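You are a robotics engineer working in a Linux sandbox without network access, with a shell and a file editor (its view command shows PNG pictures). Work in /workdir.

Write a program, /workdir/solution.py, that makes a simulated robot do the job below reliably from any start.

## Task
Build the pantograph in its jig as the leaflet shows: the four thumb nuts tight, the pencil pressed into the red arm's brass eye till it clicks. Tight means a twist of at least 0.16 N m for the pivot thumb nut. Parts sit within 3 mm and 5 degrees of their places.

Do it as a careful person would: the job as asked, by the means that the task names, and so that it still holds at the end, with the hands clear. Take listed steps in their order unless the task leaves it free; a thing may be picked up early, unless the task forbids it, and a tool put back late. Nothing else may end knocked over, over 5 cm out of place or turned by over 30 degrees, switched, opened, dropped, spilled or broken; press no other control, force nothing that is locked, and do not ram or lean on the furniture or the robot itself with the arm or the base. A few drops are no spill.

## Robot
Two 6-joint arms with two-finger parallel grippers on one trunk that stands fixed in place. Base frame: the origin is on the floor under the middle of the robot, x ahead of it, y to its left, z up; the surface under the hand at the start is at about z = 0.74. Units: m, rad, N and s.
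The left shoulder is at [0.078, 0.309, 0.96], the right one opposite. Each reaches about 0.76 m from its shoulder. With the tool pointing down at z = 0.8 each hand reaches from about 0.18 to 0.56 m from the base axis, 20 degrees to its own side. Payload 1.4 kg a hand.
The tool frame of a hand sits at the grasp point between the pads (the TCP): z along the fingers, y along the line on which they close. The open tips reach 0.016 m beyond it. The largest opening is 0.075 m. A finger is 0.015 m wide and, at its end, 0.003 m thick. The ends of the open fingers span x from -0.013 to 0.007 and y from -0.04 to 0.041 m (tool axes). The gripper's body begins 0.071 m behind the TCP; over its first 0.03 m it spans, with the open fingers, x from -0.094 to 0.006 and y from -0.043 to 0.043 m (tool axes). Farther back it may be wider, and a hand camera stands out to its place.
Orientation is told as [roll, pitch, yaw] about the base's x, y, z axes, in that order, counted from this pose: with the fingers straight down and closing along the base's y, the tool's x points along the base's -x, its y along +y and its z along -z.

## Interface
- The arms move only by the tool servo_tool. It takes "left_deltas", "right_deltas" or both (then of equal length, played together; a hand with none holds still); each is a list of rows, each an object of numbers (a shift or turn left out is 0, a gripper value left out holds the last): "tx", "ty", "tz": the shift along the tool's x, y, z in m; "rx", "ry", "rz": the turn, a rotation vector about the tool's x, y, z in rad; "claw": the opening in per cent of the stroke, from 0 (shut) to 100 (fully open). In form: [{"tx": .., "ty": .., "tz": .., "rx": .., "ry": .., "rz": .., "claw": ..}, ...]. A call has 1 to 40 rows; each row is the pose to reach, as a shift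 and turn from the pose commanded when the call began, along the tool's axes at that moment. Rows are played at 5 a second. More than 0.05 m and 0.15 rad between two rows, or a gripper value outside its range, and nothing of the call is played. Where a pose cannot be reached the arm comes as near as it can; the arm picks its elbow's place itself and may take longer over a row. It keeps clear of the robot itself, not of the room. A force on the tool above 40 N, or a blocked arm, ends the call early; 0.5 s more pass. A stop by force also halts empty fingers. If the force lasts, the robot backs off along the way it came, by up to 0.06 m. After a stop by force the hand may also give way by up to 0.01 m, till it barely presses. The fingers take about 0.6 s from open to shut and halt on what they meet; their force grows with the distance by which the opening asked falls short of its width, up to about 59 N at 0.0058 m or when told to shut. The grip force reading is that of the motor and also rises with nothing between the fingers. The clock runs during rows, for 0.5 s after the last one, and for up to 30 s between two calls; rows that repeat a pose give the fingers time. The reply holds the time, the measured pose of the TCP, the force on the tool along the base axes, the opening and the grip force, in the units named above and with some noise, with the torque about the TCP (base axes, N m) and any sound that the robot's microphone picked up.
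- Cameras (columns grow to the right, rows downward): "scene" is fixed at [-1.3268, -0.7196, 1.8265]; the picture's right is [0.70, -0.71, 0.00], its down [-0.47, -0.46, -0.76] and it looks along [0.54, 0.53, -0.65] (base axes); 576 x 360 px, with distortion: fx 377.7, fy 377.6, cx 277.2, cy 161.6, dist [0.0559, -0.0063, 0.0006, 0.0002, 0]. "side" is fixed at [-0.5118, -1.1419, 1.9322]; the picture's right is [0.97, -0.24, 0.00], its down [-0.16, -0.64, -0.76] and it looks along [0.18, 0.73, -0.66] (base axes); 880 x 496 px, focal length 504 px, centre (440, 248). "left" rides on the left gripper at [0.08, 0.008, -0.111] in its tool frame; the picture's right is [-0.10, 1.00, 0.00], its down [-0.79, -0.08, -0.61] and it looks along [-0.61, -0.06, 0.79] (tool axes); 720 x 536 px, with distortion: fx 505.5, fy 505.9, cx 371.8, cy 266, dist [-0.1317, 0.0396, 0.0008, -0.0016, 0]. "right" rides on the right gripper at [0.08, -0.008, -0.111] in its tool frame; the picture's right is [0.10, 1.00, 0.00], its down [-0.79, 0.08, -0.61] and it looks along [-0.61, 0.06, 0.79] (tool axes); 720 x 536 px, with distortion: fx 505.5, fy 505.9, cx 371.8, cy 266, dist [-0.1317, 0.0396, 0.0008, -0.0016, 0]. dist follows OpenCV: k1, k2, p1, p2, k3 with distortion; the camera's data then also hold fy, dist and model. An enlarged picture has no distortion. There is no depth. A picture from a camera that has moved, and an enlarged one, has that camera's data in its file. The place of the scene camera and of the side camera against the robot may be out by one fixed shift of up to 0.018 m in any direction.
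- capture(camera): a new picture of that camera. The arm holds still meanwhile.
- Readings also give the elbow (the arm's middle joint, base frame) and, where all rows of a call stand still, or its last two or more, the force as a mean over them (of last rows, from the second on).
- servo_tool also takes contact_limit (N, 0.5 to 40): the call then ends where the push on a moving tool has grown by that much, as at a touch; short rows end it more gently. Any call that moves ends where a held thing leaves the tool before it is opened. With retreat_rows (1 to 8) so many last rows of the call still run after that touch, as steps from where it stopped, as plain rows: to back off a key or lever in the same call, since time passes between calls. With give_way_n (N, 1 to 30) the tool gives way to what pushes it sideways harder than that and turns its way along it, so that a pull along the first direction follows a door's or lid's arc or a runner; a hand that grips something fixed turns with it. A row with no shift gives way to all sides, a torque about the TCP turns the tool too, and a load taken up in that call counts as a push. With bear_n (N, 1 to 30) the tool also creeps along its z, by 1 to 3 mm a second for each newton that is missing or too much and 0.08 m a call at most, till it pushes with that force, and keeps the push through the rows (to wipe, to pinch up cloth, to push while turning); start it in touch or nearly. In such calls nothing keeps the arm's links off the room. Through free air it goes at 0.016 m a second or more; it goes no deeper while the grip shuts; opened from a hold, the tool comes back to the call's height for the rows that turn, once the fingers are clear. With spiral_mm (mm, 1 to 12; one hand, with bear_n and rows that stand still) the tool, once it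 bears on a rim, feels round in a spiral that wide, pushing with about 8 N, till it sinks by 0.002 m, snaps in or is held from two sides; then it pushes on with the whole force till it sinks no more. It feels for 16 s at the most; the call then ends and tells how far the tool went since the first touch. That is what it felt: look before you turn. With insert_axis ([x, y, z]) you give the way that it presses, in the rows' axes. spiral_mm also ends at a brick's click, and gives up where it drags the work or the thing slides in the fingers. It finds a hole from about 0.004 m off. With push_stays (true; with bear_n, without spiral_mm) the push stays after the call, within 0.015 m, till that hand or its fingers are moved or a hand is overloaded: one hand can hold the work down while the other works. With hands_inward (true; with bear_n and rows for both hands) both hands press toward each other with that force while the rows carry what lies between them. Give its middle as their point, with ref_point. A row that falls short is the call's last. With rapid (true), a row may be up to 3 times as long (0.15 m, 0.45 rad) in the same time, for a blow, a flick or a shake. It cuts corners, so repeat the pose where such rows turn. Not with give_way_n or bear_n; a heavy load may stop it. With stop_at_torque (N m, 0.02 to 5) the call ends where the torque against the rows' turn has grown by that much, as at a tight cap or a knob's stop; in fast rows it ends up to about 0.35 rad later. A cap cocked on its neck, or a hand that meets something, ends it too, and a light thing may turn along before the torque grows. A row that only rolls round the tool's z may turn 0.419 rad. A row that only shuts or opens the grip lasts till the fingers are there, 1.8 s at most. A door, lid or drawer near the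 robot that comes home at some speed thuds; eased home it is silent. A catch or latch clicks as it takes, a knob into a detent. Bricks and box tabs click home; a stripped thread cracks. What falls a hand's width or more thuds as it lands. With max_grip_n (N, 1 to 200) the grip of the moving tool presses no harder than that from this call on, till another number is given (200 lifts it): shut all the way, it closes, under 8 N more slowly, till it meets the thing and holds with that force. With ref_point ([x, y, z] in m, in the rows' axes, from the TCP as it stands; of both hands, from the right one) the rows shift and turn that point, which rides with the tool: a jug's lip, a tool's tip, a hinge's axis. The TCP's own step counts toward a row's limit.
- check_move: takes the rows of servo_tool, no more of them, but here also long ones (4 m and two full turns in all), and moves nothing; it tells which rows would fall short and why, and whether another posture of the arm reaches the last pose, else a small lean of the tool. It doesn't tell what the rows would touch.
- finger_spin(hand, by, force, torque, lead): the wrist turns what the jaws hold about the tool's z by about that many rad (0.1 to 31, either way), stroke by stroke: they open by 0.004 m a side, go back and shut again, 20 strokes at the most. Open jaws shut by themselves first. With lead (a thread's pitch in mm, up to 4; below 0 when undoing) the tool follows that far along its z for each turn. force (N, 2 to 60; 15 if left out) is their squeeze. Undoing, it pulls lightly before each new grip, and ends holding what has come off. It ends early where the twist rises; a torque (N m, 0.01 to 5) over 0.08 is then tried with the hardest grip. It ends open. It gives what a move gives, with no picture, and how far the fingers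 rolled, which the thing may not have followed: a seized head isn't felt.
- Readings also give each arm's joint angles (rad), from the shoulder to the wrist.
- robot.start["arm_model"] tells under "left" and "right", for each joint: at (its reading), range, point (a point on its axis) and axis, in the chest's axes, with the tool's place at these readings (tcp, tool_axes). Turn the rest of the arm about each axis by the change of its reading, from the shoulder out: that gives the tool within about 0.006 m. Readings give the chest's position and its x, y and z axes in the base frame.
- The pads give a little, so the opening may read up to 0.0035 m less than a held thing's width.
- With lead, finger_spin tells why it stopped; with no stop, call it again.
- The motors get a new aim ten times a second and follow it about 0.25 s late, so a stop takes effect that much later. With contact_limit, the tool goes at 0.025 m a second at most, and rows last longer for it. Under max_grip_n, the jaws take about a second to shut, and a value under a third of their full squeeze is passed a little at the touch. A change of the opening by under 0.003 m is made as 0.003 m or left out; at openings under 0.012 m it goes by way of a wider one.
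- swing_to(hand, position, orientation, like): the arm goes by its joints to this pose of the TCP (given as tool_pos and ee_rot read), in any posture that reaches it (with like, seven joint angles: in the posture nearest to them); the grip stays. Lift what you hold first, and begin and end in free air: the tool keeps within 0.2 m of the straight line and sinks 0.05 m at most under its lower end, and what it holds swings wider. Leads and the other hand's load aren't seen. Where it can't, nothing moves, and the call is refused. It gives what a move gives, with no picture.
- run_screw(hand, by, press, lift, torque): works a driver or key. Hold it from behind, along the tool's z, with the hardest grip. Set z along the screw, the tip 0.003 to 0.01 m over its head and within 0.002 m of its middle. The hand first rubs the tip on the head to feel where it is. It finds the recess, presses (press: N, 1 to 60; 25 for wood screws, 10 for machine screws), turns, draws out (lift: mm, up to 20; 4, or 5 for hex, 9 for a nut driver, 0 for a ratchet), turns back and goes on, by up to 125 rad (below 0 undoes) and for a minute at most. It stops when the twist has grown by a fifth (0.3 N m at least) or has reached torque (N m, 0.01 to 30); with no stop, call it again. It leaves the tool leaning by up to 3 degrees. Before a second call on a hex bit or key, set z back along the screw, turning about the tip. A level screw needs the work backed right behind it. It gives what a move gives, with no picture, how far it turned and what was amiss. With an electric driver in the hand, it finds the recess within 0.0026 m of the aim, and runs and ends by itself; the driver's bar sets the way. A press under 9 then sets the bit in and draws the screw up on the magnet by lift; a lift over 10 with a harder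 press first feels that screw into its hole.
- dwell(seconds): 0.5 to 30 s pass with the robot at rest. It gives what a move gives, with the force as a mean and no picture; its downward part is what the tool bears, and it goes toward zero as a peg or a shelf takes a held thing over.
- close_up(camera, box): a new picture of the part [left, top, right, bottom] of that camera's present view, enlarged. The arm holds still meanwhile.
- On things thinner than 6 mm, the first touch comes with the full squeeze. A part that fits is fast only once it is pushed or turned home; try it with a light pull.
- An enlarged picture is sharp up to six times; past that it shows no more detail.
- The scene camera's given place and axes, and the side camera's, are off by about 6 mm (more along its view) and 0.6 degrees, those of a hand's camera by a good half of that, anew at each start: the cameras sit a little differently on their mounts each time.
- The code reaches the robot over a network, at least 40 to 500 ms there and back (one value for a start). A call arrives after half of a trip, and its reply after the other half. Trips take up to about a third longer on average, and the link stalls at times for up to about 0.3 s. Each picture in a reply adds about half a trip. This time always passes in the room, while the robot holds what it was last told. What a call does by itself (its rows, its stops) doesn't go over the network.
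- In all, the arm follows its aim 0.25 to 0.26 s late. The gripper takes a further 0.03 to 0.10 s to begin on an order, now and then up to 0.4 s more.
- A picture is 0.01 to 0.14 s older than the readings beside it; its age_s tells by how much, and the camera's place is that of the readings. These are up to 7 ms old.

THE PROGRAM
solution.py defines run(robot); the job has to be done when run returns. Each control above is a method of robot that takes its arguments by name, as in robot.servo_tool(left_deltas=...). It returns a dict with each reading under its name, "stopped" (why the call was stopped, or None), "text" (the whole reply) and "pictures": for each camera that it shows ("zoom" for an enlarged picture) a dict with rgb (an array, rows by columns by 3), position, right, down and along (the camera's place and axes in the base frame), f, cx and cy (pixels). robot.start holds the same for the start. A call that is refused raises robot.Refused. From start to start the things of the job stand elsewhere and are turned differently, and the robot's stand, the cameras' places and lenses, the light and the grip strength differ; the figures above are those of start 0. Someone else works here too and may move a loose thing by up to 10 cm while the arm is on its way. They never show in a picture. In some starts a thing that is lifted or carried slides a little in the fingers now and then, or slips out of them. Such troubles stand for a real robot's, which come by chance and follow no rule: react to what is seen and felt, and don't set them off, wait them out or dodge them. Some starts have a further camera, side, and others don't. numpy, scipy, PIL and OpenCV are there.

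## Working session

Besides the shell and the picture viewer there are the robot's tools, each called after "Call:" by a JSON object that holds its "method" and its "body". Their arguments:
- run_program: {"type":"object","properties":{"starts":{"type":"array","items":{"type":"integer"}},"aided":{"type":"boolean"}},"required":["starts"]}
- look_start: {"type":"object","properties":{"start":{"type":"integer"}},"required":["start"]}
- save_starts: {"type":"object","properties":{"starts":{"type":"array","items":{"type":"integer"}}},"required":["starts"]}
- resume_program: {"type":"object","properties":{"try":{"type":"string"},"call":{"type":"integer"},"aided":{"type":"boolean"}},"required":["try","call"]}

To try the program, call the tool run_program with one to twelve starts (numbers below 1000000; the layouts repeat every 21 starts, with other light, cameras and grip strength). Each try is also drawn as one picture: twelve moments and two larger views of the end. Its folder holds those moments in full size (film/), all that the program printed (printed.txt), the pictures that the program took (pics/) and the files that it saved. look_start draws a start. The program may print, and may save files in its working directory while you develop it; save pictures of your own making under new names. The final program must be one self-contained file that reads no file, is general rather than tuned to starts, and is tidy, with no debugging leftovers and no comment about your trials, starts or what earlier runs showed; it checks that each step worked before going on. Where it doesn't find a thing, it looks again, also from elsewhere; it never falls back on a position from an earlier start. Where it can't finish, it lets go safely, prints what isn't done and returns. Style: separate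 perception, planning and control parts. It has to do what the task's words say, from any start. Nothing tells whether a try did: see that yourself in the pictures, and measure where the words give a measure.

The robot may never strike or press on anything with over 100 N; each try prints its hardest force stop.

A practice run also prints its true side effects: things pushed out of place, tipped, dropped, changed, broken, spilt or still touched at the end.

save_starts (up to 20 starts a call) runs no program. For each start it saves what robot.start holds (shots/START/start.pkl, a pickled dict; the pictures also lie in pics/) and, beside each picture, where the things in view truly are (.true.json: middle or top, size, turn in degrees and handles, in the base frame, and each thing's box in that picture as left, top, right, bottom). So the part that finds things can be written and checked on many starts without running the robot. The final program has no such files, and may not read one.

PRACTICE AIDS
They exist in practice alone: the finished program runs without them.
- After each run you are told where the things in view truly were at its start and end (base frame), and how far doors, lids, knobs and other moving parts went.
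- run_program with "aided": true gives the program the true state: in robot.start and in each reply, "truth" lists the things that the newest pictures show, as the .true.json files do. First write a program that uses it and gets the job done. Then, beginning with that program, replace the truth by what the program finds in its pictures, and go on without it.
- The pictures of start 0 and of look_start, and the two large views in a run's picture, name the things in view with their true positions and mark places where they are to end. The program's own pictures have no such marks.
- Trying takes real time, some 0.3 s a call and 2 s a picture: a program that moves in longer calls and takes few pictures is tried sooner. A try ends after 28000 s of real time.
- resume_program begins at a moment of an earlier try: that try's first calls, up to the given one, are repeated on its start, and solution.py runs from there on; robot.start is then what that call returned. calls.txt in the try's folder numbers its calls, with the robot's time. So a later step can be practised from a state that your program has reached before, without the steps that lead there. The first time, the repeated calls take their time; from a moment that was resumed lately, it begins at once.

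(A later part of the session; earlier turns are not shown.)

```bash
cd /workdir; cat src/25_robot.py src/30_vision.py src/35_jig.py
```

```text
# ----------------------------------------------------------------------------
# The robot: its gripper's shape and its arms' kinematics
# ----------------------------------------------------------------------------

STROKE = 0.075
FINGER_PIECES = [np.array(points) / 1000 for points in (
    [(7.3, 0, 12.8), (7.3, 2.2, 12.8), (-7, 0, 15), (-7, 3, 15), (7.5, 0, -16), (7.5, 7, -16),
     (-31, 0, -16), (-31, 6, -16)],
    [(7.5, 0, -16), (7.5, 7, -16), (-31, 0, -16), (-31, 6, -16), (8, 0, -71), (8, 24, -71), (8, 24, -55),
     (-66, 0, -50), (-66, 8, -50), (-94, 0, -66), (-94, 12, -66)])]
FINGER_SOLIDS = {side: [Solid(piece * (1, side, 1)) for piece in FINGER_PIECES] for side in (-1, 1)}
PALM = Solid(box_corners((-0.096, -0.048, -0.105), (0.010, 0.048, -0.068)))
RAIL = Solid(box_corners((-0.02, -0.075, -0.09), (0.011, 0.075, -0.066)))
WRIST = Solid(box_corners((-0.085, -0.04, -0.21), (-0.005, 0.04, -0.105)))
CAMERA_BODY = Solid(box_corners((-0.016, -0.028, -0.026), (0.016, 0.028, 0.003))).at(pose((0.08, 0, -0.111), ry(-0.657)))
HAND_OUTLINE = np.vstack([skin(PALM, 0.03), skin(RAIL, 0.03), skin(WRIST, 0.04), skin(CAMERA_BODY, 0.03),
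                          box_corners((0, -0.045, -0.03), (0, 0.045, 0.015))])

HARD_RANGE = np.array([[-2.58, 3.01], [-1.53, 2.05], [0.45, 3.05], [-1.53, 1.53], [0.04, 3.1], [-2.05, 2.05]])
JOINT_RANGE = HARD_RANGE + np.outer([0.03, 0.05, 0.15, 0.04, 0.04, 0.04], [1, -1])
LINKS = np.array([(0.02, 0, 0), (0, 0, 0.264), (-0.06, 0, 0.245), (0, 0, 0.074), (0, 0, 0), (0.044, 0, 0.1663)])
LINK_MASSES = ((1, 1.4, (0, 0, 0.13)), (2, 1.0, (-0.05, 0, 0.12)), (3, 0.45, (0, 0, 0.05)),
               (4, 0.4, (0, 0, 0)), (5, 0.8, (0, 0, 0.07)))


def fingers(opening):
    return [solid.at(pose(Y * side * opening / 2)) for side in (-1, 1) for solid in FINGER_SOLIDS[side]]


def finger_edges(opening):
    """The fingers' outer front edges and their ends, in the tool's frame."""
    parts = []
    for side in (-1, 1):
        tip, knee, bend, root = (np.array([(7.25, 1.57, 12.8), (7.3, 6.8, -16.4), (7.5, 7.2, -16.4), (7.55, 23.3, -54.9)])
                                 / 1000 + Y * opening / 2) * (1, side, 1)
        parts += [line_edges(tip, knee, -side * Y, 14, DARK, 0.08), line_edges(bend, root, -side * Y, 14, DARK, 0.12),
                  line_edges(tip, tip - side * Y * 0.002, -Z, 3, DARK, 0.3)]
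    return join(parts)


def tool_turn(yaw, lean):
    """Fingers down, then leaning ahead by lean with the camera behind and low, then turned by yaw."""
    return rz(yaw) @ ry(-lean) @ DOWN


class Chain:
    """An arm's six joints, as the motors' readings have them."""

    def __init__(self, side, shoulder):
        self.side, self.shoulder = side, np.array(shoulder, float)
        self.axes = np.array([Z * side, Y, Y, Y, X * side, Z * side])

    def frames(self, q):
        s, T, frames = self.side, pose(self.shoulder), []
        for R, link in zip((rz(s * q[0]), ry(q[1]), ry(q[2]), ry(q[3]), rx(s * (q[4] - np.pi / 2)), rz(s * q[5])), LINKS):
            frames.append(pose(T[:3, 3], T[:3, :3] @ R))
            T = pose(apply(frames[-1], link), frames[-1][:3, :3])
        return np.array(frames + [T])

    def tool(self, q):
        return self.frames(q)[6]

    def jacobian(self, q, point=(0, 0, 0)):
        """How a point of the tool shifts and turns with each joint, in the base's axes."""
        frames = self.frames(q)
        axes = np.einsum("jab,jb->ja", frames[:6, :3, :3], self.axes)
        return np.vstack([np.cross(axes, apply(frames[6], point) - frames[:6, :3, 3]).T, axes.T])

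    def weight(self, q):
        """The torque of the arm's own weight on each joint."""
        frames = self.frames(q)
        axes = np.einsum("jab,jb->ja", frames[:6, :3, :3], self.axes)
        torque = np.zeros(6)
        for link, mass, centre in LINK_MASSES:
            arm = apply(frames[link], centre) - frames[:6, :3, 3]
            torque += 9.81 * mass * (arm[:, 0] * axes[:, 1] - arm[:, 1] * axes[:, 0]) * (np.arange(6) <= link)
        return torque

    def body_room(self, q):
        """How far the hand is from the plate and the foot on which the arm stands."""
        x, y, z = (apply(self.tool(q), HAND_OUTLINE) - self.shoulder).T
        plate = np.maximum.reduce([x - 0.12, -self.side * y - 0.148, abs(z + 0.1265) - 0.0075])
        return min(plate.min(), np.maximum(np.hypot(x, y) - 0.05, z - 0.051).min())

    def joints(self, T):
        """Joint angles for tool poses. A pose out of reach gives a straight elbow."""
        R = T[..., :3, :3]
        wrist = T[..., :3, 3] - R @ LINKS[5] - self.shoulder
        azimuth = np.arctan2(wrist[..., 1], wrist[..., 0])
        c, s = np.cos(azimuth)[..., None], np.sin(azimuth)[..., None]
        out, across, up = c * R[..., 0, :] + s * R[..., 1, :], c * R[..., 1, :] - s * R[..., 0, :], R[..., 2, :]
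        pitch = np.arctan2(out[..., 2], up[..., 2]) % (2 * np.pi)
        c, s = np.cos(pitch)[..., None], np.sin(pitch)[..., None]
        first, last = c * out - s * up, s * out + c * up
        roll, spin = np.arctan2(-across[..., 2], last[..., 2]), np.arctan2(-first[..., 1], first[..., 0])
        r = np.hypot(wrist[..., 0], wrist[..., 1]) - LINKS[0, 0] - LINKS[3, 2] * np.sin(pitch)
        z = wrist[..., 2] - LINKS[3, 2] * np.cos(pitch)
        upper, lower = LINKS[1, 2], norm(LINKS[2])
        bend = np.arccos(np.clip((r * r + z * z - upper ** 2 - lower ** 2) / (2 * upper * lower), -1, 1))
        shoulder = np.arctan2(r, z) - np.arctan2(lower * np.sin(bend), upper + lower * np.cos(bend))
        elbow = bend + np.arctan2(-LINKS[2, 0], LINKS[2, 2])
        return np.stack([self.side * azimuth, shoulder, elbow, pitch - shoulder - elbow,
                         self.side * roll + np.pi / 2, self.side * spin], -1)


def joint_room(q):
    """How far the joints are from their nearest limit."""
    return np.minimum(q - JOINT_RANGE[:, 0], JOINT_RANGE[:, 1] - q).min(-1)
# ----------------------------------------------------------------------------
# Perception: pictures, and the fitting of edge models to them
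# ----------------------------------------------------------------------------

Fit = namedtuple("Fit", "pose information support count")


def reported_pose(data):
    u, _, vt = np.linalg.svd(np.stack([data["right"], data["down"], data["along"]], 1))
    return pose(data["position"], u @ vt)


class Picture:
    """One picture, with its lens, its camera's pose and what hides parts of it."""

    def __init__(self, data, camera):
        self.rgb, self.pose = np.asarray(data["rgb"]), camera
        self.height, self.width = self.rgb.shape[:2]
        self.f = np.array([data["f"], data.get("fy", data["f"])])
        self.centre = np.array([data["cx"], data["cy"]]) - 0.5
        self.dist = np.array(data.get("dist", np.zeros(5)), float)
        self.smooth = cv2.GaussianBlur(self.rgb.astype(np.float32), (0, 0), 0.8)
        self.hidden = np.zeros((self.height, self.width), np.uint8)
        self.blockers = []

    @property
    def eye(self):
        return self.pose[:3, 3]

    def project(self, points):
        p = (np.asarray(points, float) - self.eye) @ self.pose[:3, :3]
        xy = p[..., :2] / np.maximum(p[..., 2:], 1e-3)
        x, y = xy[..., 0], xy[..., 1]
        r2 = np.minimum(x * x + y * y, 1.5)
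        k1, k2, p1, p2, k3 = self.dist
        gain = 1 + r2 * (k1 + r2 * (k2 + r2 * k3))
        near = r2 < 1.5
        bent = np.stack([x * gain + near * (2 * p1 * x * y + p2 * (r2 + 2 * x * x)),
                         y * gain + near * (2 * p2 * x * y + p1 * (r2 + 2 * y * y))], -1)
        return self.centre + self.f * bent

    def rays(self, pixels):
        K = np.array([[self.f[0], 0, self.centre[0]], [0, self.f[1], self.centre[1]], [0, 0, 1]])
        xy = cv2.undistortPointsIter(np.array(pixels, float).reshape(-1, 1, 2), K, self.dist,
                                     None, None, (3, 30, 1e-8)).reshape(-1, 2)
        return unit(np.c_[xy, np.ones(len(xy))]) @ self.pose[:3, :3].T

    def on_level(self, pixels, z):
        rays = self.rays(pixels)
        return self.eye + rays * ((z - self.eye[2]) / np.minimum(rays[:, 2], -1e-3))[:, None]

    def scale(self, point):
        """Pixels per metre at a point."""
        return self.f[0] / max((point - self.eye) @ self.pose[:3, 2], 0.02)

    def shows(self, pixels, border=2):
        at = np.round(np.clip(pixels, -9, 9999)).astype(int)
        u, v = at[..., 0], at[..., 1]
        inside = (u >= border) & (v >= border) & (u < self.width - border) & (v < self.height - border)
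        return inside & (self.hidden[np.clip(v, 0, self.height - 1), np.clip(u, 0, self.width - 1)] == 0)

    def sees(self, points):
        seen = self.shows(self.project(points))
        for solid in self.blockers:
            seen &= ~solid.hides(points, self.eye, -0.0003)
        return seen

    def sample(self, image, pixels):
        at = np.asarray(pixels, np.float32).reshape(len(pixels), -1, 2)
        found = cv2.remap(image, at[..., 0], at[..., 1], cv2.INTER_LINEAR, borderMode=cv2.BORDER_REPLICATE)
        return found.reshape(np.shape(pixels)[:-1] + image.shape[2:])

    def colours(self, pixels):
        return self.sample(self.smooth, pixels)

    def paint(self, mask, points, grow=0):
        """Fills the convex outline of some points in a mask."""
        ahead = (points - self.eye) @ self.pose[:3, 2] > 0.005
        if ahead.sum() >= 3:
            outline = cv2.convexHull(np.clip(self.project(points[ahead]), -4000, 4000).astype(np.float32))
            outline = np.round(outline * 4).astype(np.int32)
            cv2.fillConvexPoly(mask, outline, 1, shift=2)
            if grow >= 1:
                cv2.polylines(mask, [outline], True, 1, int(2 * grow), shift=2)
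        return mask

    def without(self, solids=(), grow=3, blockers=()):
        """A copy in which the outlines of some solids are hidden, and all that lies behind the blockers."""
        other = copy.copy(self)
        other.hidden, other.blockers = self.hidden.copy(), self.blockers + list(blockers)
        for solid in solids:
            other.paint(other.hidden, solid.corners, grow)
        return other


def seek_edges(picture, edges, T, reach):
    """Looks across each model edge for the picture's edge, up to reach pixels away."""
    edges = some(edges, picture.sees(apply(T, edges.point)))
    placed = moved(edges, T)
    at = picture.project(placed.point)
    along = unit(picture.project(placed.point + placed.tangent * 1e-4) - at)
    normal = np.c_[-along[:, 1], along[:, 0]]
    inward = picture.project(placed.point + placed.inward * 1e-4) - at
    normal *= np.where((normal * inward).sum(1) < 0, -1, 1)[:, None]
    keep = picture.shows(at + 2 * normal) & picture.shows(at - 2 * normal)
    if not keep.any():
        return np.zeros((0, 3)), np.zeros((0, 2)), np.zeros((0, 2)), np.zeros(0)
    at, normal, along, colour = at[keep], normal[keep], along[keep], edges.colour[keep]
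    steps = np.arange(-reach - 2, reach + 2.01, 0.5)
    track = at[:, None] + normal[:, None] * steps[:, None]
    values = sum(picture.colours(track + k * along[:, None]) for k in (-1, 0, 1)) / 3
    slope = np.gradient(values, 0.5, axis=1) / np.sqrt(values.mean(2, keepdims=True) + 10)
    strength = np.where(colour.any(1)[:, None], np.einsum("nsc,nc->ns", slope, colour), np.linalg.norm(slope, axis=2))
    strength *= picture.shows(track, 0)
    peak = np.zeros(strength.shape, bool)
    peak[:, 2:-2] = (strength[:, 2:-2] >= strength[:, 1:-3]) & (strength[:, 2:-2] > strength[:, 3:-1])
    merit = np.sqrt(np.maximum(strength, 0)) * peak * np.exp(-0.6 * (steps / reach) ** 2)
    best, rows = merit.argmax(1), np.arange(len(at))
    top = strength[rows, best] * peak[rows, best]
    mass = np.maximum(strength - 0.6 * top[:, None], 0) * (abs(steps - steps[best, None]) <= 1.5)
    offset = (mass * steps).sum(1) / (mass.sum(1) + 1e-9)
    return edges.point[keep], at + normal * offset[:, None], normal, np.clip((top - 0.15) / 0.35, 0, 1)


def fit_edges(views, T, covariance, reaches, prior=None, noise=0.5, swell=0.0001):
    """Fits one pose to views: pairs of a picture and a model that maps the eye to its visible edges.

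    All edges may seem to lie too far in or out together, by about swell.
    """
    prior = T if prior is None else prior
    stiffness = np.linalg.inv(covariance)
    information, support, count = np.zeros((6, 6)), 0.0, 0
    for reach in reaches:
        found = [seek_edges(picture, model(apply(inv(T), picture.eye)), T, reach) for picture, model in views]
        count = sum(len(f[0]) for f in found)
        if count < 6:
            return Fit(prior, np.zeros((6, 6)), 0.0, count)
        for tolerance in (0.6, 0.35, 0.25):
            rows, misses, weights, swellings = [], [], [], []
            for (picture, _), (points, pixels, normal, weight) in zip(views, found):
                at = picture.project(apply(T, points) + np.vstack([0 * X, T[:3, :3].T * 1e-5])[:, None])
                slope = ((at[1:] - at[0]) * normal).sum(2).T / 1e-5
                rows.append(np.c_[slope, np.cross(points, slope)])
                misses.append(((pixels - at[0]) * normal).sum(1))
                weights.append(weight)
                swellings.append(np.linalg.norm(slope, axis=1) * swell)
            J, miss, weight, swelling = map(np.concatenate, (rows, misses, weights, swellings))
            limit = max(reach * tolerance, 0.5)
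            trust = weight / (1 + (miss / limit) ** 2) ** 2 / max(noise, reach / 4) ** 2
            shared = trust * swelling
            weighted = J.T * trust - np.outer(J.T @ shared, shared) / (1 + shared @ swelling)
            information = weighted @ J
            step = np.linalg.solve(information + stiffness, weighted @ miss - stiffness @ to_twist(inv(prior) @ T))
            T = T @ from_twist(step)
        support = float(np.mean((weight > 0.3) & (abs(miss - J @ step) < max(1.0, reach / 3))))
    return Fit(T, information, support, count)


def narrowing(first, last=2):
    """Search reaches from first down to last pixels."""
    last = float(np.clip(last, 2, 20))
    first = float(np.clip(first, last, 50))
    return [int(round(r)) for r in np.geomspace(first, last, 2 + int(np.log(first / last) / 0.45))]

WOOD = (1, 0.3, 0)


def jig_edges(taken=()):
    parts = [line_edges(a, b, BOARD.mean(0) - (a + b) / 2, int(norm(b - a) / 0.009), WOOD, 0.02)
             for a, b in zip(BOARD, np.roll(BOARD, -1, 0))]
    parts += [outline_edges(square(SEAT[s], 0.0184), 6, DARK) for s in POST_SEATS if s not in taken]
    parts += [ring_edges(screw, 0.005, 12, DARK) for screw in SCREWS]
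    parts.append(ring_edges(SEAT["pencil"], 0.0058, 14, DARK))
    if "anchor" not in taken:
        parts.append(outline_edges(square(SEAT["anchor"], 0.0325), 8, DARK))
    return join(parts)


def dark_spots(picture):
    """Pixels of small dark spots that lie in light wood."""
    red = picture.smooth[..., 0]
    around = cv2.morphologyEx(red, cv2.MORPH_CLOSE, np.ones((45, 45), np.uint8))
    count, labels, stats, centres = cv2.connectedComponentsWithStats((red < 0.76 * around).astype(np.uint8))
    spots = []
    for (_, _, w, h, area), centre in zip(stats[1:], centres[1:]):
        place = picture.on_level(centre, TABLE + JIG_THICKNESS)[0]
        size = area / picture.scale(place) ** 2
        if not 1.5e-5 < size < 1.5e-3 or max(w, h) > 3.5 * min(w, h):
            continue
        a = np.arange(16) * np.pi / 8
        ring = picture.colours(centre + (0.8 * np.array([w, h]) + 3) * np.c_[np.cos(a), np.sin(a)])
        wood = (ring[:, 0] > 1.15 * ring[:, 2]) & (ring[:, 1] > 0.68 * ring[:, 0]) & (ring[:, 0] > ring[:, 1])
        if wood.mean() > 0.55:
            spots.append(centre)
    return np.array(spots).reshape(-1, 2)


def detect_jig(picture):
    """Finds the jig without a guess: its pose as this picture's camera pose has it, or None."""
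    spots = dark_spots(picture)
    if len(spots) < 3:
        return None
    marks = np.vstack([list(SEAT.values()), SCREWS])
    seen = picture.on_level(spots, TABLE + JIG_THICKNESS) @ [1, 1j, 0]
    known = marks @ [1, 1j, 0]
    guesses = {}
    for i, j in itertools.combinations(range(len(seen)), 2):
        for k, m in itertools.permutations(range(len(known)), 2):
            turn = (seen[j] - seen[i]) / (known[m] - known[k])
            if abs(abs(turn) - 1) > 0.22 or abs(np.angle(turn)) > 0.9:
                continue
            gaps = abs(seen[:, None] - (seen[i] + (known - known[k]) * turn))
            pairs = tuple((int(s), n) for n, s in enumerate(gaps.argmin(0)) if gaps[s, n] < 0.018)
            if len(pairs) >= 3:
                origin = seen[i] - known[k] * turn
                guesses[pairs] = pose((origin.real, origin.imag, TABLE + JIG_THICKNESS), rz(np.angle(turn)))
    edges, best = jig_edges(), None
    for pairs in sorted(guesses, key=len, reverse=True)[:10]:
        T, (s, n) = guesses[pairs], np.array(pairs).T
        for _ in range(4):
            at = picture.project(apply(T, marks[n]))
            J = np.stack([(picture.project(apply(T @ from_twist(d * 1e-5), marks[n])) - at).ravel() / 1e-5
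                          for d in np.eye(6)], 1)
            miss = spots[s] - at
            trust = np.repeat(1 / (9 + 0.2 * (miss ** 2).sum(1)), 2)
            stiffness = np.linalg.inv(spread(0.04, 0.06))
            T = T @ from_twist(np.linalg.solve(J.T @ (J * trust[:, None]) + stiffness, J.T @ (trust * miss.ravel())
                                               - stiffness @ to_twist(inv(guesses[pairs]) @ T)))
        fit = fit_edges([(picture, lambda eye: edges)], T, spread(0.03, 0.08), (12, 8, 5, 3, 2))
        if fit.support > 0.6 and fit.count > 60 and (best is None or fit.support > best.support):
            best = fit
        if best and best.support > 0.85:
            break
    return best
```

```bash
cd /workdir; cat src/40_parts.py src/45_calibration.py
```

```text
# ----------------------------------------------------------------------------
# Perception: finding loose things by their colours and outlines
# ----------------------------------------------------------------------------

# Limits on the logarithms of a pixel's light, red, blue (each over green) and cyan (blue over red),
# all against the table's. A material may have several sets of limits.
MATERIALS = {
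    "black": ({"light": (-9, -0.25), "red": (0.09, 0.38), "blue": (-0.05, 0.4)},
              {"light": (-9, -0.62), "red": (0.01, 0.54), "blue": (-0.22, 0.4), "cyan": (-9, 0.08)}),
    "white": ({"light": (-0.4, 9), "red": (0.1, 0.37), "blue": (-0.04, 0.4)},),
    "steel": ({"light": (-0.6, 9), "red": (0.08, 0.38), "blue": (-0.05, 0.4)},),
    "teal": ({"light": (-9, 0.3), "cyan": (0.075, 0.7), "red": (-0.7, 0.05), "blue": (-0.06, 0.28)},),
    "blue": ({"red": (-0.9, 0.12), "blue": (0.28, 9)},),
    "red": ({"red": (0.6, 9), "blue": (-0.09, 0.4)},),
    "yellow": ({"light": (0, 9), "red": (0.08, 0.5), "blue": (-9, -0.24)},),
    "gold": ({"red": (0.1, 1.0), "blue": (-9, -0.45)}, {"red": (0.08, 0.42), "blue": (-9, -0.27)}),
    "brown": ({"light": (-9, 0.2), "red": (0.47, 0.85), "blue": (-0.55, -0.08)},),
    "wood": ({"light": (-0.4, 9), "red": (0.15, 0.52), "blue": (-0.27, -0.04)},),
    "table": ({"light": (-0.7, 9), "red": (-0.08, 0.09), "blue": (-0.14, 0.14), "cyan": (-0.2, 0.1)},),
}
USUAL_TABLE = np.array([115, 148, 125])
Finding = namedtuple("Finding", "kind pose score")
Match = namedtuple("Match", "gain cover pose")


def table_colour(picture):
    colours = picture.smooth[::4, ::4][picture.hidden[::4, ::4] == 0]
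    red, green, blue = colours.T
    table = colours[(green > 1.1 * red) & (green > 1.02 * blue) & (blue > 0.85 * red) & (green > 50)]
    return np.median(table, 0) if len(table) > 600 else None


class Materials(dict):
    """For each material, how well each pixel fits it: from 0 to 1, and 0 where hidden."""

    def __init__(self, picture, table):
        red, green, blue = np.log((picture.smooth + 4) / (table + 4)).astype(np.float32).transpose(2, 0, 1)
        glare = np.clip((picture.smooth[..., 1] - 215) / 40, 0, 1)
        self.channels = {"light": green, "red": red - green, "blue": (blue - green) * (1 + 0.7 * glare), "cyan": blue - red}
        self.visible = (picture.hidden == 0).astype(np.float32)

    def __missing__(self, stuff):
        fits = [np.minimum.reduce([np.minimum(self.channels[name] - low, high - self.channels[name])
                                   / (0.25 if name == "light" else 0.06) for name, (low, high) in limits.items()])
                for limits in MATERIALS[stuff]]
        self[stuff] = np.clip(0.5 + np.maximum.reduce(fits), 0, 1) * self.visible
        return self[stuff]


def window(image, low, high):
    """A part of an image, with zeros beyond its border."""
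    return cv2.warpAffine(image, np.array([[1.0, 0, -low[0]], [0, 1, -low[1]]]), tuple(map(int, high - low)),
                          flags=cv2.INTER_NEAREST)


def match_outline(picture, materials, shape, T, reach=0):
    """How well a shape covers its materials, at the best shift within reach pixels, and its pose there."""
    pieces = [(piece.stuff, piece.solid.at(T)) for piece in shape.pieces if piece.solid]
    middle = pieces[0][1].middle
    rim = int(np.clip(0.004 * picture.scale(middle), 3, 14))
    at = np.clip(picture.project(apply(T, shape.corners)), -300, 1000)
    low, high = at.min(0).astype(int) - rim - 1, at.max(0).astype(int) + rim + 2
    labels = np.zeros((high - low)[::-1], np.uint8)
    stuffs = list(dict.fromkeys(stuff for stuff, _ in pieces))
    for stuff, solid in sorted(pieces, key=lambda piece: -norm(piece[1].middle - picture.eye)):
        outline = cv2.convexHull(((picture.project(solid.corners) - low) * 4).round().astype(np.int32))
        cv2.fillConvexPoly(labels, outline, 1 + stuffs.index(stuff), shift=2)
    gain = 0
    ground = np.maximum(*(window(materials[stuff], low - reach, high + reach) for stuff in ("table", "wood")))
    for label, stuff in enumerate(stuffs, 1):
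        inside = (labels == label).astype(np.float32)
        around = cv2.dilate(inside, np.ones((2 * rim + 1, 2 * rim + 1), np.uint8)) * (labels == 0)
        image = window(materials[stuff], low - reach, high + reach)
        gain += (cv2.matchTemplate(image, inside - 0.4 * around, cv2.TM_CCORR)
                 - 0.5 * cv2.matchTemplate(ground * (1 - image), inside, cv2.TM_CCORR))
    _, best, _, place = cv2.minMaxLoc(gain)
    point = picture.on_level(picture.project(middle) + place - reach, middle[2])[0]
    return Match(best, best / (1 + np.count_nonzero(labels)), shifted(T, point - middle))


def surrounded(picture, materials, centre, radius, stuff):
    """The share of a material on a visible circle of pixels."""
    pixels = centre + radius * ring_edges(0, 1, 48).point[:, :2]
    shown = picture.shows(pixels)
    return picture.sample(materials[stuff], pixels)[shown].sum() / max(shown.sum(), 20)


@functools.cache
def resting_poses(kind):
    """The ways in which a thing may rest on a floor at z = 0, with its main piece over the origin."""
    steps = np.arange(24) * np.pi / 12
    turns = [rz(a) for a in steps[:{"thumb nut": 1, "pencil": 0, "post holder": 12}.get(kind, 6)]]
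    tilts = {"pivot post": (1.57, 1.05), "tracer post": (1.57, 1.05), "anchor block": (1.57,), "pencil": (1.75, 1.35)}
    turns += [rz(a) @ ry(tilt) for a in steps for tilt in tilts.get(kind, ())]
    shape = SHAPES[kind]
    return [pose(-R @ shape.solids[0].middle * (1, 1, 0) - Z * (shape.corners @ R[2]).min(), R) for R in turns]


def in_own_axes(T, shift, turn, about):
    """The covariance of T's twist, from deviations in the base's axes at one of its points."""
    carry = adjoint(inv(T) @ pose(apply(T, about)))
    return carry @ spread(shift, turn) @ carry.T


def refine(picture, shape, T, reach, rise=0.0004, tilt=0.03):
    covariance = in_own_axes(T, (0.01, 0.01, rise), (tilt, tilt, 0.2), shape.solids[0].middle)
    return fit_edges([(picture, shape.edges)], T, covariance, narrowing(reach, 3 * shape.roughness * picture.scale(T[:3, 3])))


def blobs(mask):
    mask = cv2.morphologyEx(mask.astype(np.uint8), cv2.MORPH_OPEN, np.ones((3, 3), np.uint8))
    count, labels, stats, centres = cv2.connectedComponentsWithStats(mask)
    return [(labels == k, stats[k], centres[k]) for k in np.argsort(-stats[:, 4])[:40] if k and stats[k, 4] > 40]


def rate(picture, materials, kind, fit):
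    """How much a fitted pose explains, and how far it can be believed."""
    shape = SHAPES[kind]
    shown = picture.shows(picture.project(apply(fit.pose, shape.corners))).mean()
    rare = 0.3 < fit.pose[2, 2] < 0.9 or (kind == "anchor block" and fit.pose[2, 2] < 0.9)
    match = match_outline(picture, materials, shape, fit.pose, 1)
    return (match.gain * (0.5 + fit.support) * (0.85 if rare else 1),
            Finding(kind, fit.pose, min(0.6 * match.cover + 0.4 * fit.support * shown, 0.25 + fit.support)))


def best_pose(picture, materials, kind, pixel, floor, reach):
    """Tries all ways of resting for a thing whose main piece shows near a pixel."""
    shape, matches = SHAPES[kind], []
    for rest in resting_poses(kind):
        point = picture.on_level(pixel, floor + apply(rest, shape.solids[0].middle)[2])[0]
        matches.append(match_outline(picture, materials, shape, shifted(rest, (*point[:2], floor)), reach))
    matches.sort(key=lambda match: -match.gain)
    if matches[0].cover < 0.3:
        return None
    tried = matches[:2]
    for tilted in (lambda T: T[2, 2] > 0.9, lambda T: abs(T[2, 2]) < 0.3):
        tried += [m for m in matches[2:] if tilted(m.pose) and m.gain > 0.75 * matches[0].gain][:1]
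    scale = picture.scale(matches[0].pose[:3, 3])
    fits = [refine(picture, shape, m.pose, max(3, 0.0025 * scale), tilt=0.02 if m.pose[2, 2] > 0.9 else 0.08) for m in tried]
    return max((rate(picture, materials, kind, fit) for fit in fits), key=lambda rated: rated[0])[1]


def find_compact(picture, materials, kind, floor_at, known=()):
    """Finds things of a kind that is about as long as wide. floor_at maps a pixel to the floor under it."""
    shape, found = SHAPES[kind], []
    main = shape.solids[0]
    explained = np.zeros_like(picture.hidden)
    for solid in known:
        picture.paint(explained, solid.corners, 2)
    for _ in range(3):
        before = len(found)
        for _, (_, _, width, height, area), centre in blobs((materials[shape.pieces[0].stuff] > 0.5) & (explained == 0)):
            floor, ground = floor_at(centre)
            size = picture.scale(picture.on_level(centre, floor)[0]) * main.radius
            if not 0.4 < area / size ** 2 < 9 or max(width, height) > 8 * size:
                continue
            ground = "brown" if kind == "pencil in stand" else ground
            if ground is None or surrounded(picture, materials, centre, max(width, height) / 2 + 0.3 * size, ground) < 0.2:
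                continue
            reach = int(max(0.5 * size, max(width, height) / 2 - 0.5 * size))
            finding = best_pose(picture, materials, kind, centre, floor, reach)
            if finding and finding.score > 0.6:
                found.append(finding)
                picture.paint(explained, apply(finding.pose, shape.corners), 3)
        if len(found) == before:
            break
    return found


def find_bars(picture, materials, kind, top):
    """Finds the arms of a kind whose top faces lie about at a given height."""
    shape, found = SHAPES[kind], []
    stuff, half = materials[shape.pieces[0].stuff], shape.pieces[0].half[0]
    for mask, _, _ in blobs(stuff > 0.5)[:4]:
        points = picture.on_level(np.argwhere(mask)[::7, ::-1], top - 0.001)
        middle = np.median(points, 0)
        for _ in range(3):
            _, sizes, axes = np.linalg.svd(points - points.mean(0), full_matrices=False)
            aside = abs((points - middle) @ axes[1])
            points, middle = points[aside <= max(0.013, np.median(aside))], points.mean(0)
        length, width = sizes[:2] / np.sqrt(len(points))
        if length < 0.014 or not 0.003 < width < 0.009:
            continue
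        axis = -axes[0] * np.sign(axes[0, 0])
        along = np.arange(-0.35, 0.35, 0.002)
        pixels = picture.project(middle + axis * along[:, None, None] + axes[1] * np.array([-0.0055, 0.0055])[:, None])
        profile = (2 * picture.sample(stuff, pixels).max(1) - 1) * picture.shows(pixels).all(1)
        apart = abs(along - along[:, None])
        score = (np.where(apart < half, 1, -1.0 * (apart < half + 0.02)) * profile).sum(1)
        best = score.argmax()
        if (score > score[best] - 1.5).sum() > 8 or score[best] < 22:
            continue
        T = pose((middle + axis * along[best]) * (1, 1, 0) + Z * (top - ARM_THICKNESS), rz(heading(axis)))
        fit = refine(picture, shape, T, 0.003 * picture.scale(middle), tilt=0.01)
        if fit.support > 0.7:
            T = fit.pose
            if kind == "pencil arm":
                ends = apply(T, [[(side * PITCH, y, ARM_THICKNESS) for y in (-0.006, 0.006)] for side in (1, -1)])
                red = (2 * picture.sample(stuff, picture.project(ends)).mean(1) - 1) * picture.shows(picture.project(ends)).all(1)
                T = T @ pose(R=rz(np.pi * (red[0] > red[1] + 0.5)))
            found.append(Finding(kind, T, fit.support * min(1.0, 0.5 + score[best] * 0.0006 / half)))
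    return found


def find_things(picture, materials, floor_at, kinds, ignored=()):
    """Finds things of some kinds. Large ones come first, as their colours also fit smaller ones."""
    found = []
    for kind in BARS + ("post holder", "pencil in stand", "anchor block", "tracer post", "pivot post", "thumb nut", "pencil"):
        if kind in kinds or kind == "anchor arm":
            known = [solid for finding in found for solid in SHAPES[finding.kind].at(finding.pose)
                     if finding.kind != "post holder"] + list(ignored)
            found += (find_bars(picture, materials, kind, REST_TOP + ARM_THICKNESS) if kind in BARS
                      else find_compact(picture, materials, kind, floor_at, known))
    return found
# ----------------------------------------------------------------------------
# Perception: where a hand truly is. A Kalman filter learns from the pictures how each
# arm differs from its readings.
# ----------------------------------------------------------------------------

PLAY = np.array([3.7, 1, 1, 1, 2, 1.4]) / 1000
WORK_POINT = np.array([0.42, 0, 0.8])


class Calibration:
    """Joint offsets, flex under weight, gear play, base and camera poses, and a local remainder."""
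    OFFSET, FLEX, SLACK, BASE, CAMERA, LOCAL = (slice(6 * k, 6 * k + 6) for k in range(6))
    LOCAL_SPREAD = spread(0.0015, 0.0025)

    def __init__(self, chain, mount):
        self.chain, self.mount = chain, mount
        self.x = np.zeros(36)
        self.x[self.FLEX] = np.array([0, 0.6, 0.3, 3, 3, 0]) / 1000
        self.x[self.SLACK] = np.array([3.7, 0.9, 0, 0, 2, 1.4]) / 1000
        self.P = np.diag(np.r_[15, 25, 25, 55, 40, 55, 0.1, 0.6, 1.5, 4, 4, 0.1, 0.8, 0.5, 0.5, 0.7, 0.7, 0.5,
                               40, 40, 8, 7, 7, 50, 3, 3, 3, 6, 6, 6, np.zeros(6)] ** 2) / 1e6
        self.P[self.LOCAL, self.LOCAL] = self.LOCAL_SPREAD
        self.last = self.last_fix = None

    def base(self, x):
        return pose(WORK_POINT) @ from_twist(x[self.BASE]) @ pose(-WORK_POINT)

    def tool(self, q, slack, x=None, weight=None):
        x = self.x if x is None else x
        weight = self.chain.weight(q) if weight is None else weight
        T = self.base(x) @ self.chain.tool(q + x[self.OFFSET] + x[self.FLEX] * weight + x[self.SLACK] * slack)
        return pose(T[:3, 3] + x[self.LOCAL][:3], rot(x[self.LOCAL][3:]) @ T[:3, :3])

    def camera(self, q, slack, x=None, weight=None):
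        x = self.x if x is None else x
        return self.tool(q, slack, x, weight) @ self.mount @ from_twist(x[self.CAMERA])

    def motors(self, T):
        """The readings at which the tool stands at T, with the gear play centred; T may hold many poses."""
        x, T = self.x, np.array(T)
        T[..., :3, 3] -= x[self.LOCAL][:3]
        T[..., :3, :3] = rot(-x[self.LOCAL][3:]) @ T[..., :3, :3]
        q = self.chain.joints(inv(self.base(x)) @ T) - x[self.OFFSET]
        if q.ndim > 1:
            return q - x[self.FLEX] * (0, 10, 5.5, 0.4, 0, 0)
        return q - x[self.FLEX] * self.chain.weight(q - x[self.FLEX] * self.chain.weight(q))

    def drift(self, q):
        """Forgets the local remainder by as much as the hand has moved."""
        T = self.chain.tool(q)
        step = to_twist(inv(T if self.last is None else self.last) @ T)
        keep = np.exp(-0.03 - (norm(step[:3]) + 0.15 * norm(step[3:])) / 0.4)
        self.last = T
        scale = np.ones(36)
        scale[self.LOCAL] = keep
        self.x, self.P = self.x * scale, self.P * np.outer(scale, scale)
        self.P[self.LOCAL, self.LOCAL] += (1 - keep ** 2) * self.LOCAL_SPREAD

    def sensitivity(self, q, slack, body):
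        """How a body's apparent pose, in its own axes, changes with each parameter."""
        weight = self.chain.weight(q)
        seen = inv(self.camera(q, slack, self.x, weight)) @ body
        columns = [inv(body) @ self.camera(q, slack, self.x + 1e-6 * d, weight) @ seen for d in np.eye(36)]
        return -1e6 * np.array([(T[0, 3], T[1, 3], T[2, 3], T[2, 1], T[0, 2], T[1, 0]) for T in columns]).T

    def doubt(self, H):
        return H @ self.P @ H.T

    def learn(self, H, covariance, miss, information):
        """Takes in a fit that was made with the prior covariance and ended miss away from the prior."""
        stiffness = np.linalg.inv(covariance)
        gain = self.P @ H.T @ stiffness
        self.x = self.x + gain @ miss
        self.P = self.P - gain @ (covariance - np.linalg.inv(stiffness + information)) @ gain.T
        self.P = (self.P + self.P.T) / 2

    def observe(self, H, miss, noise):
        gain = self.P @ H.T @ np.linalg.inv(self.doubt(H) + noise)
        self.x, self.P = self.x + gain @ miss, self.P - gain @ H @ self.P
        self.P = (self.P + self.P.T) / 2
```

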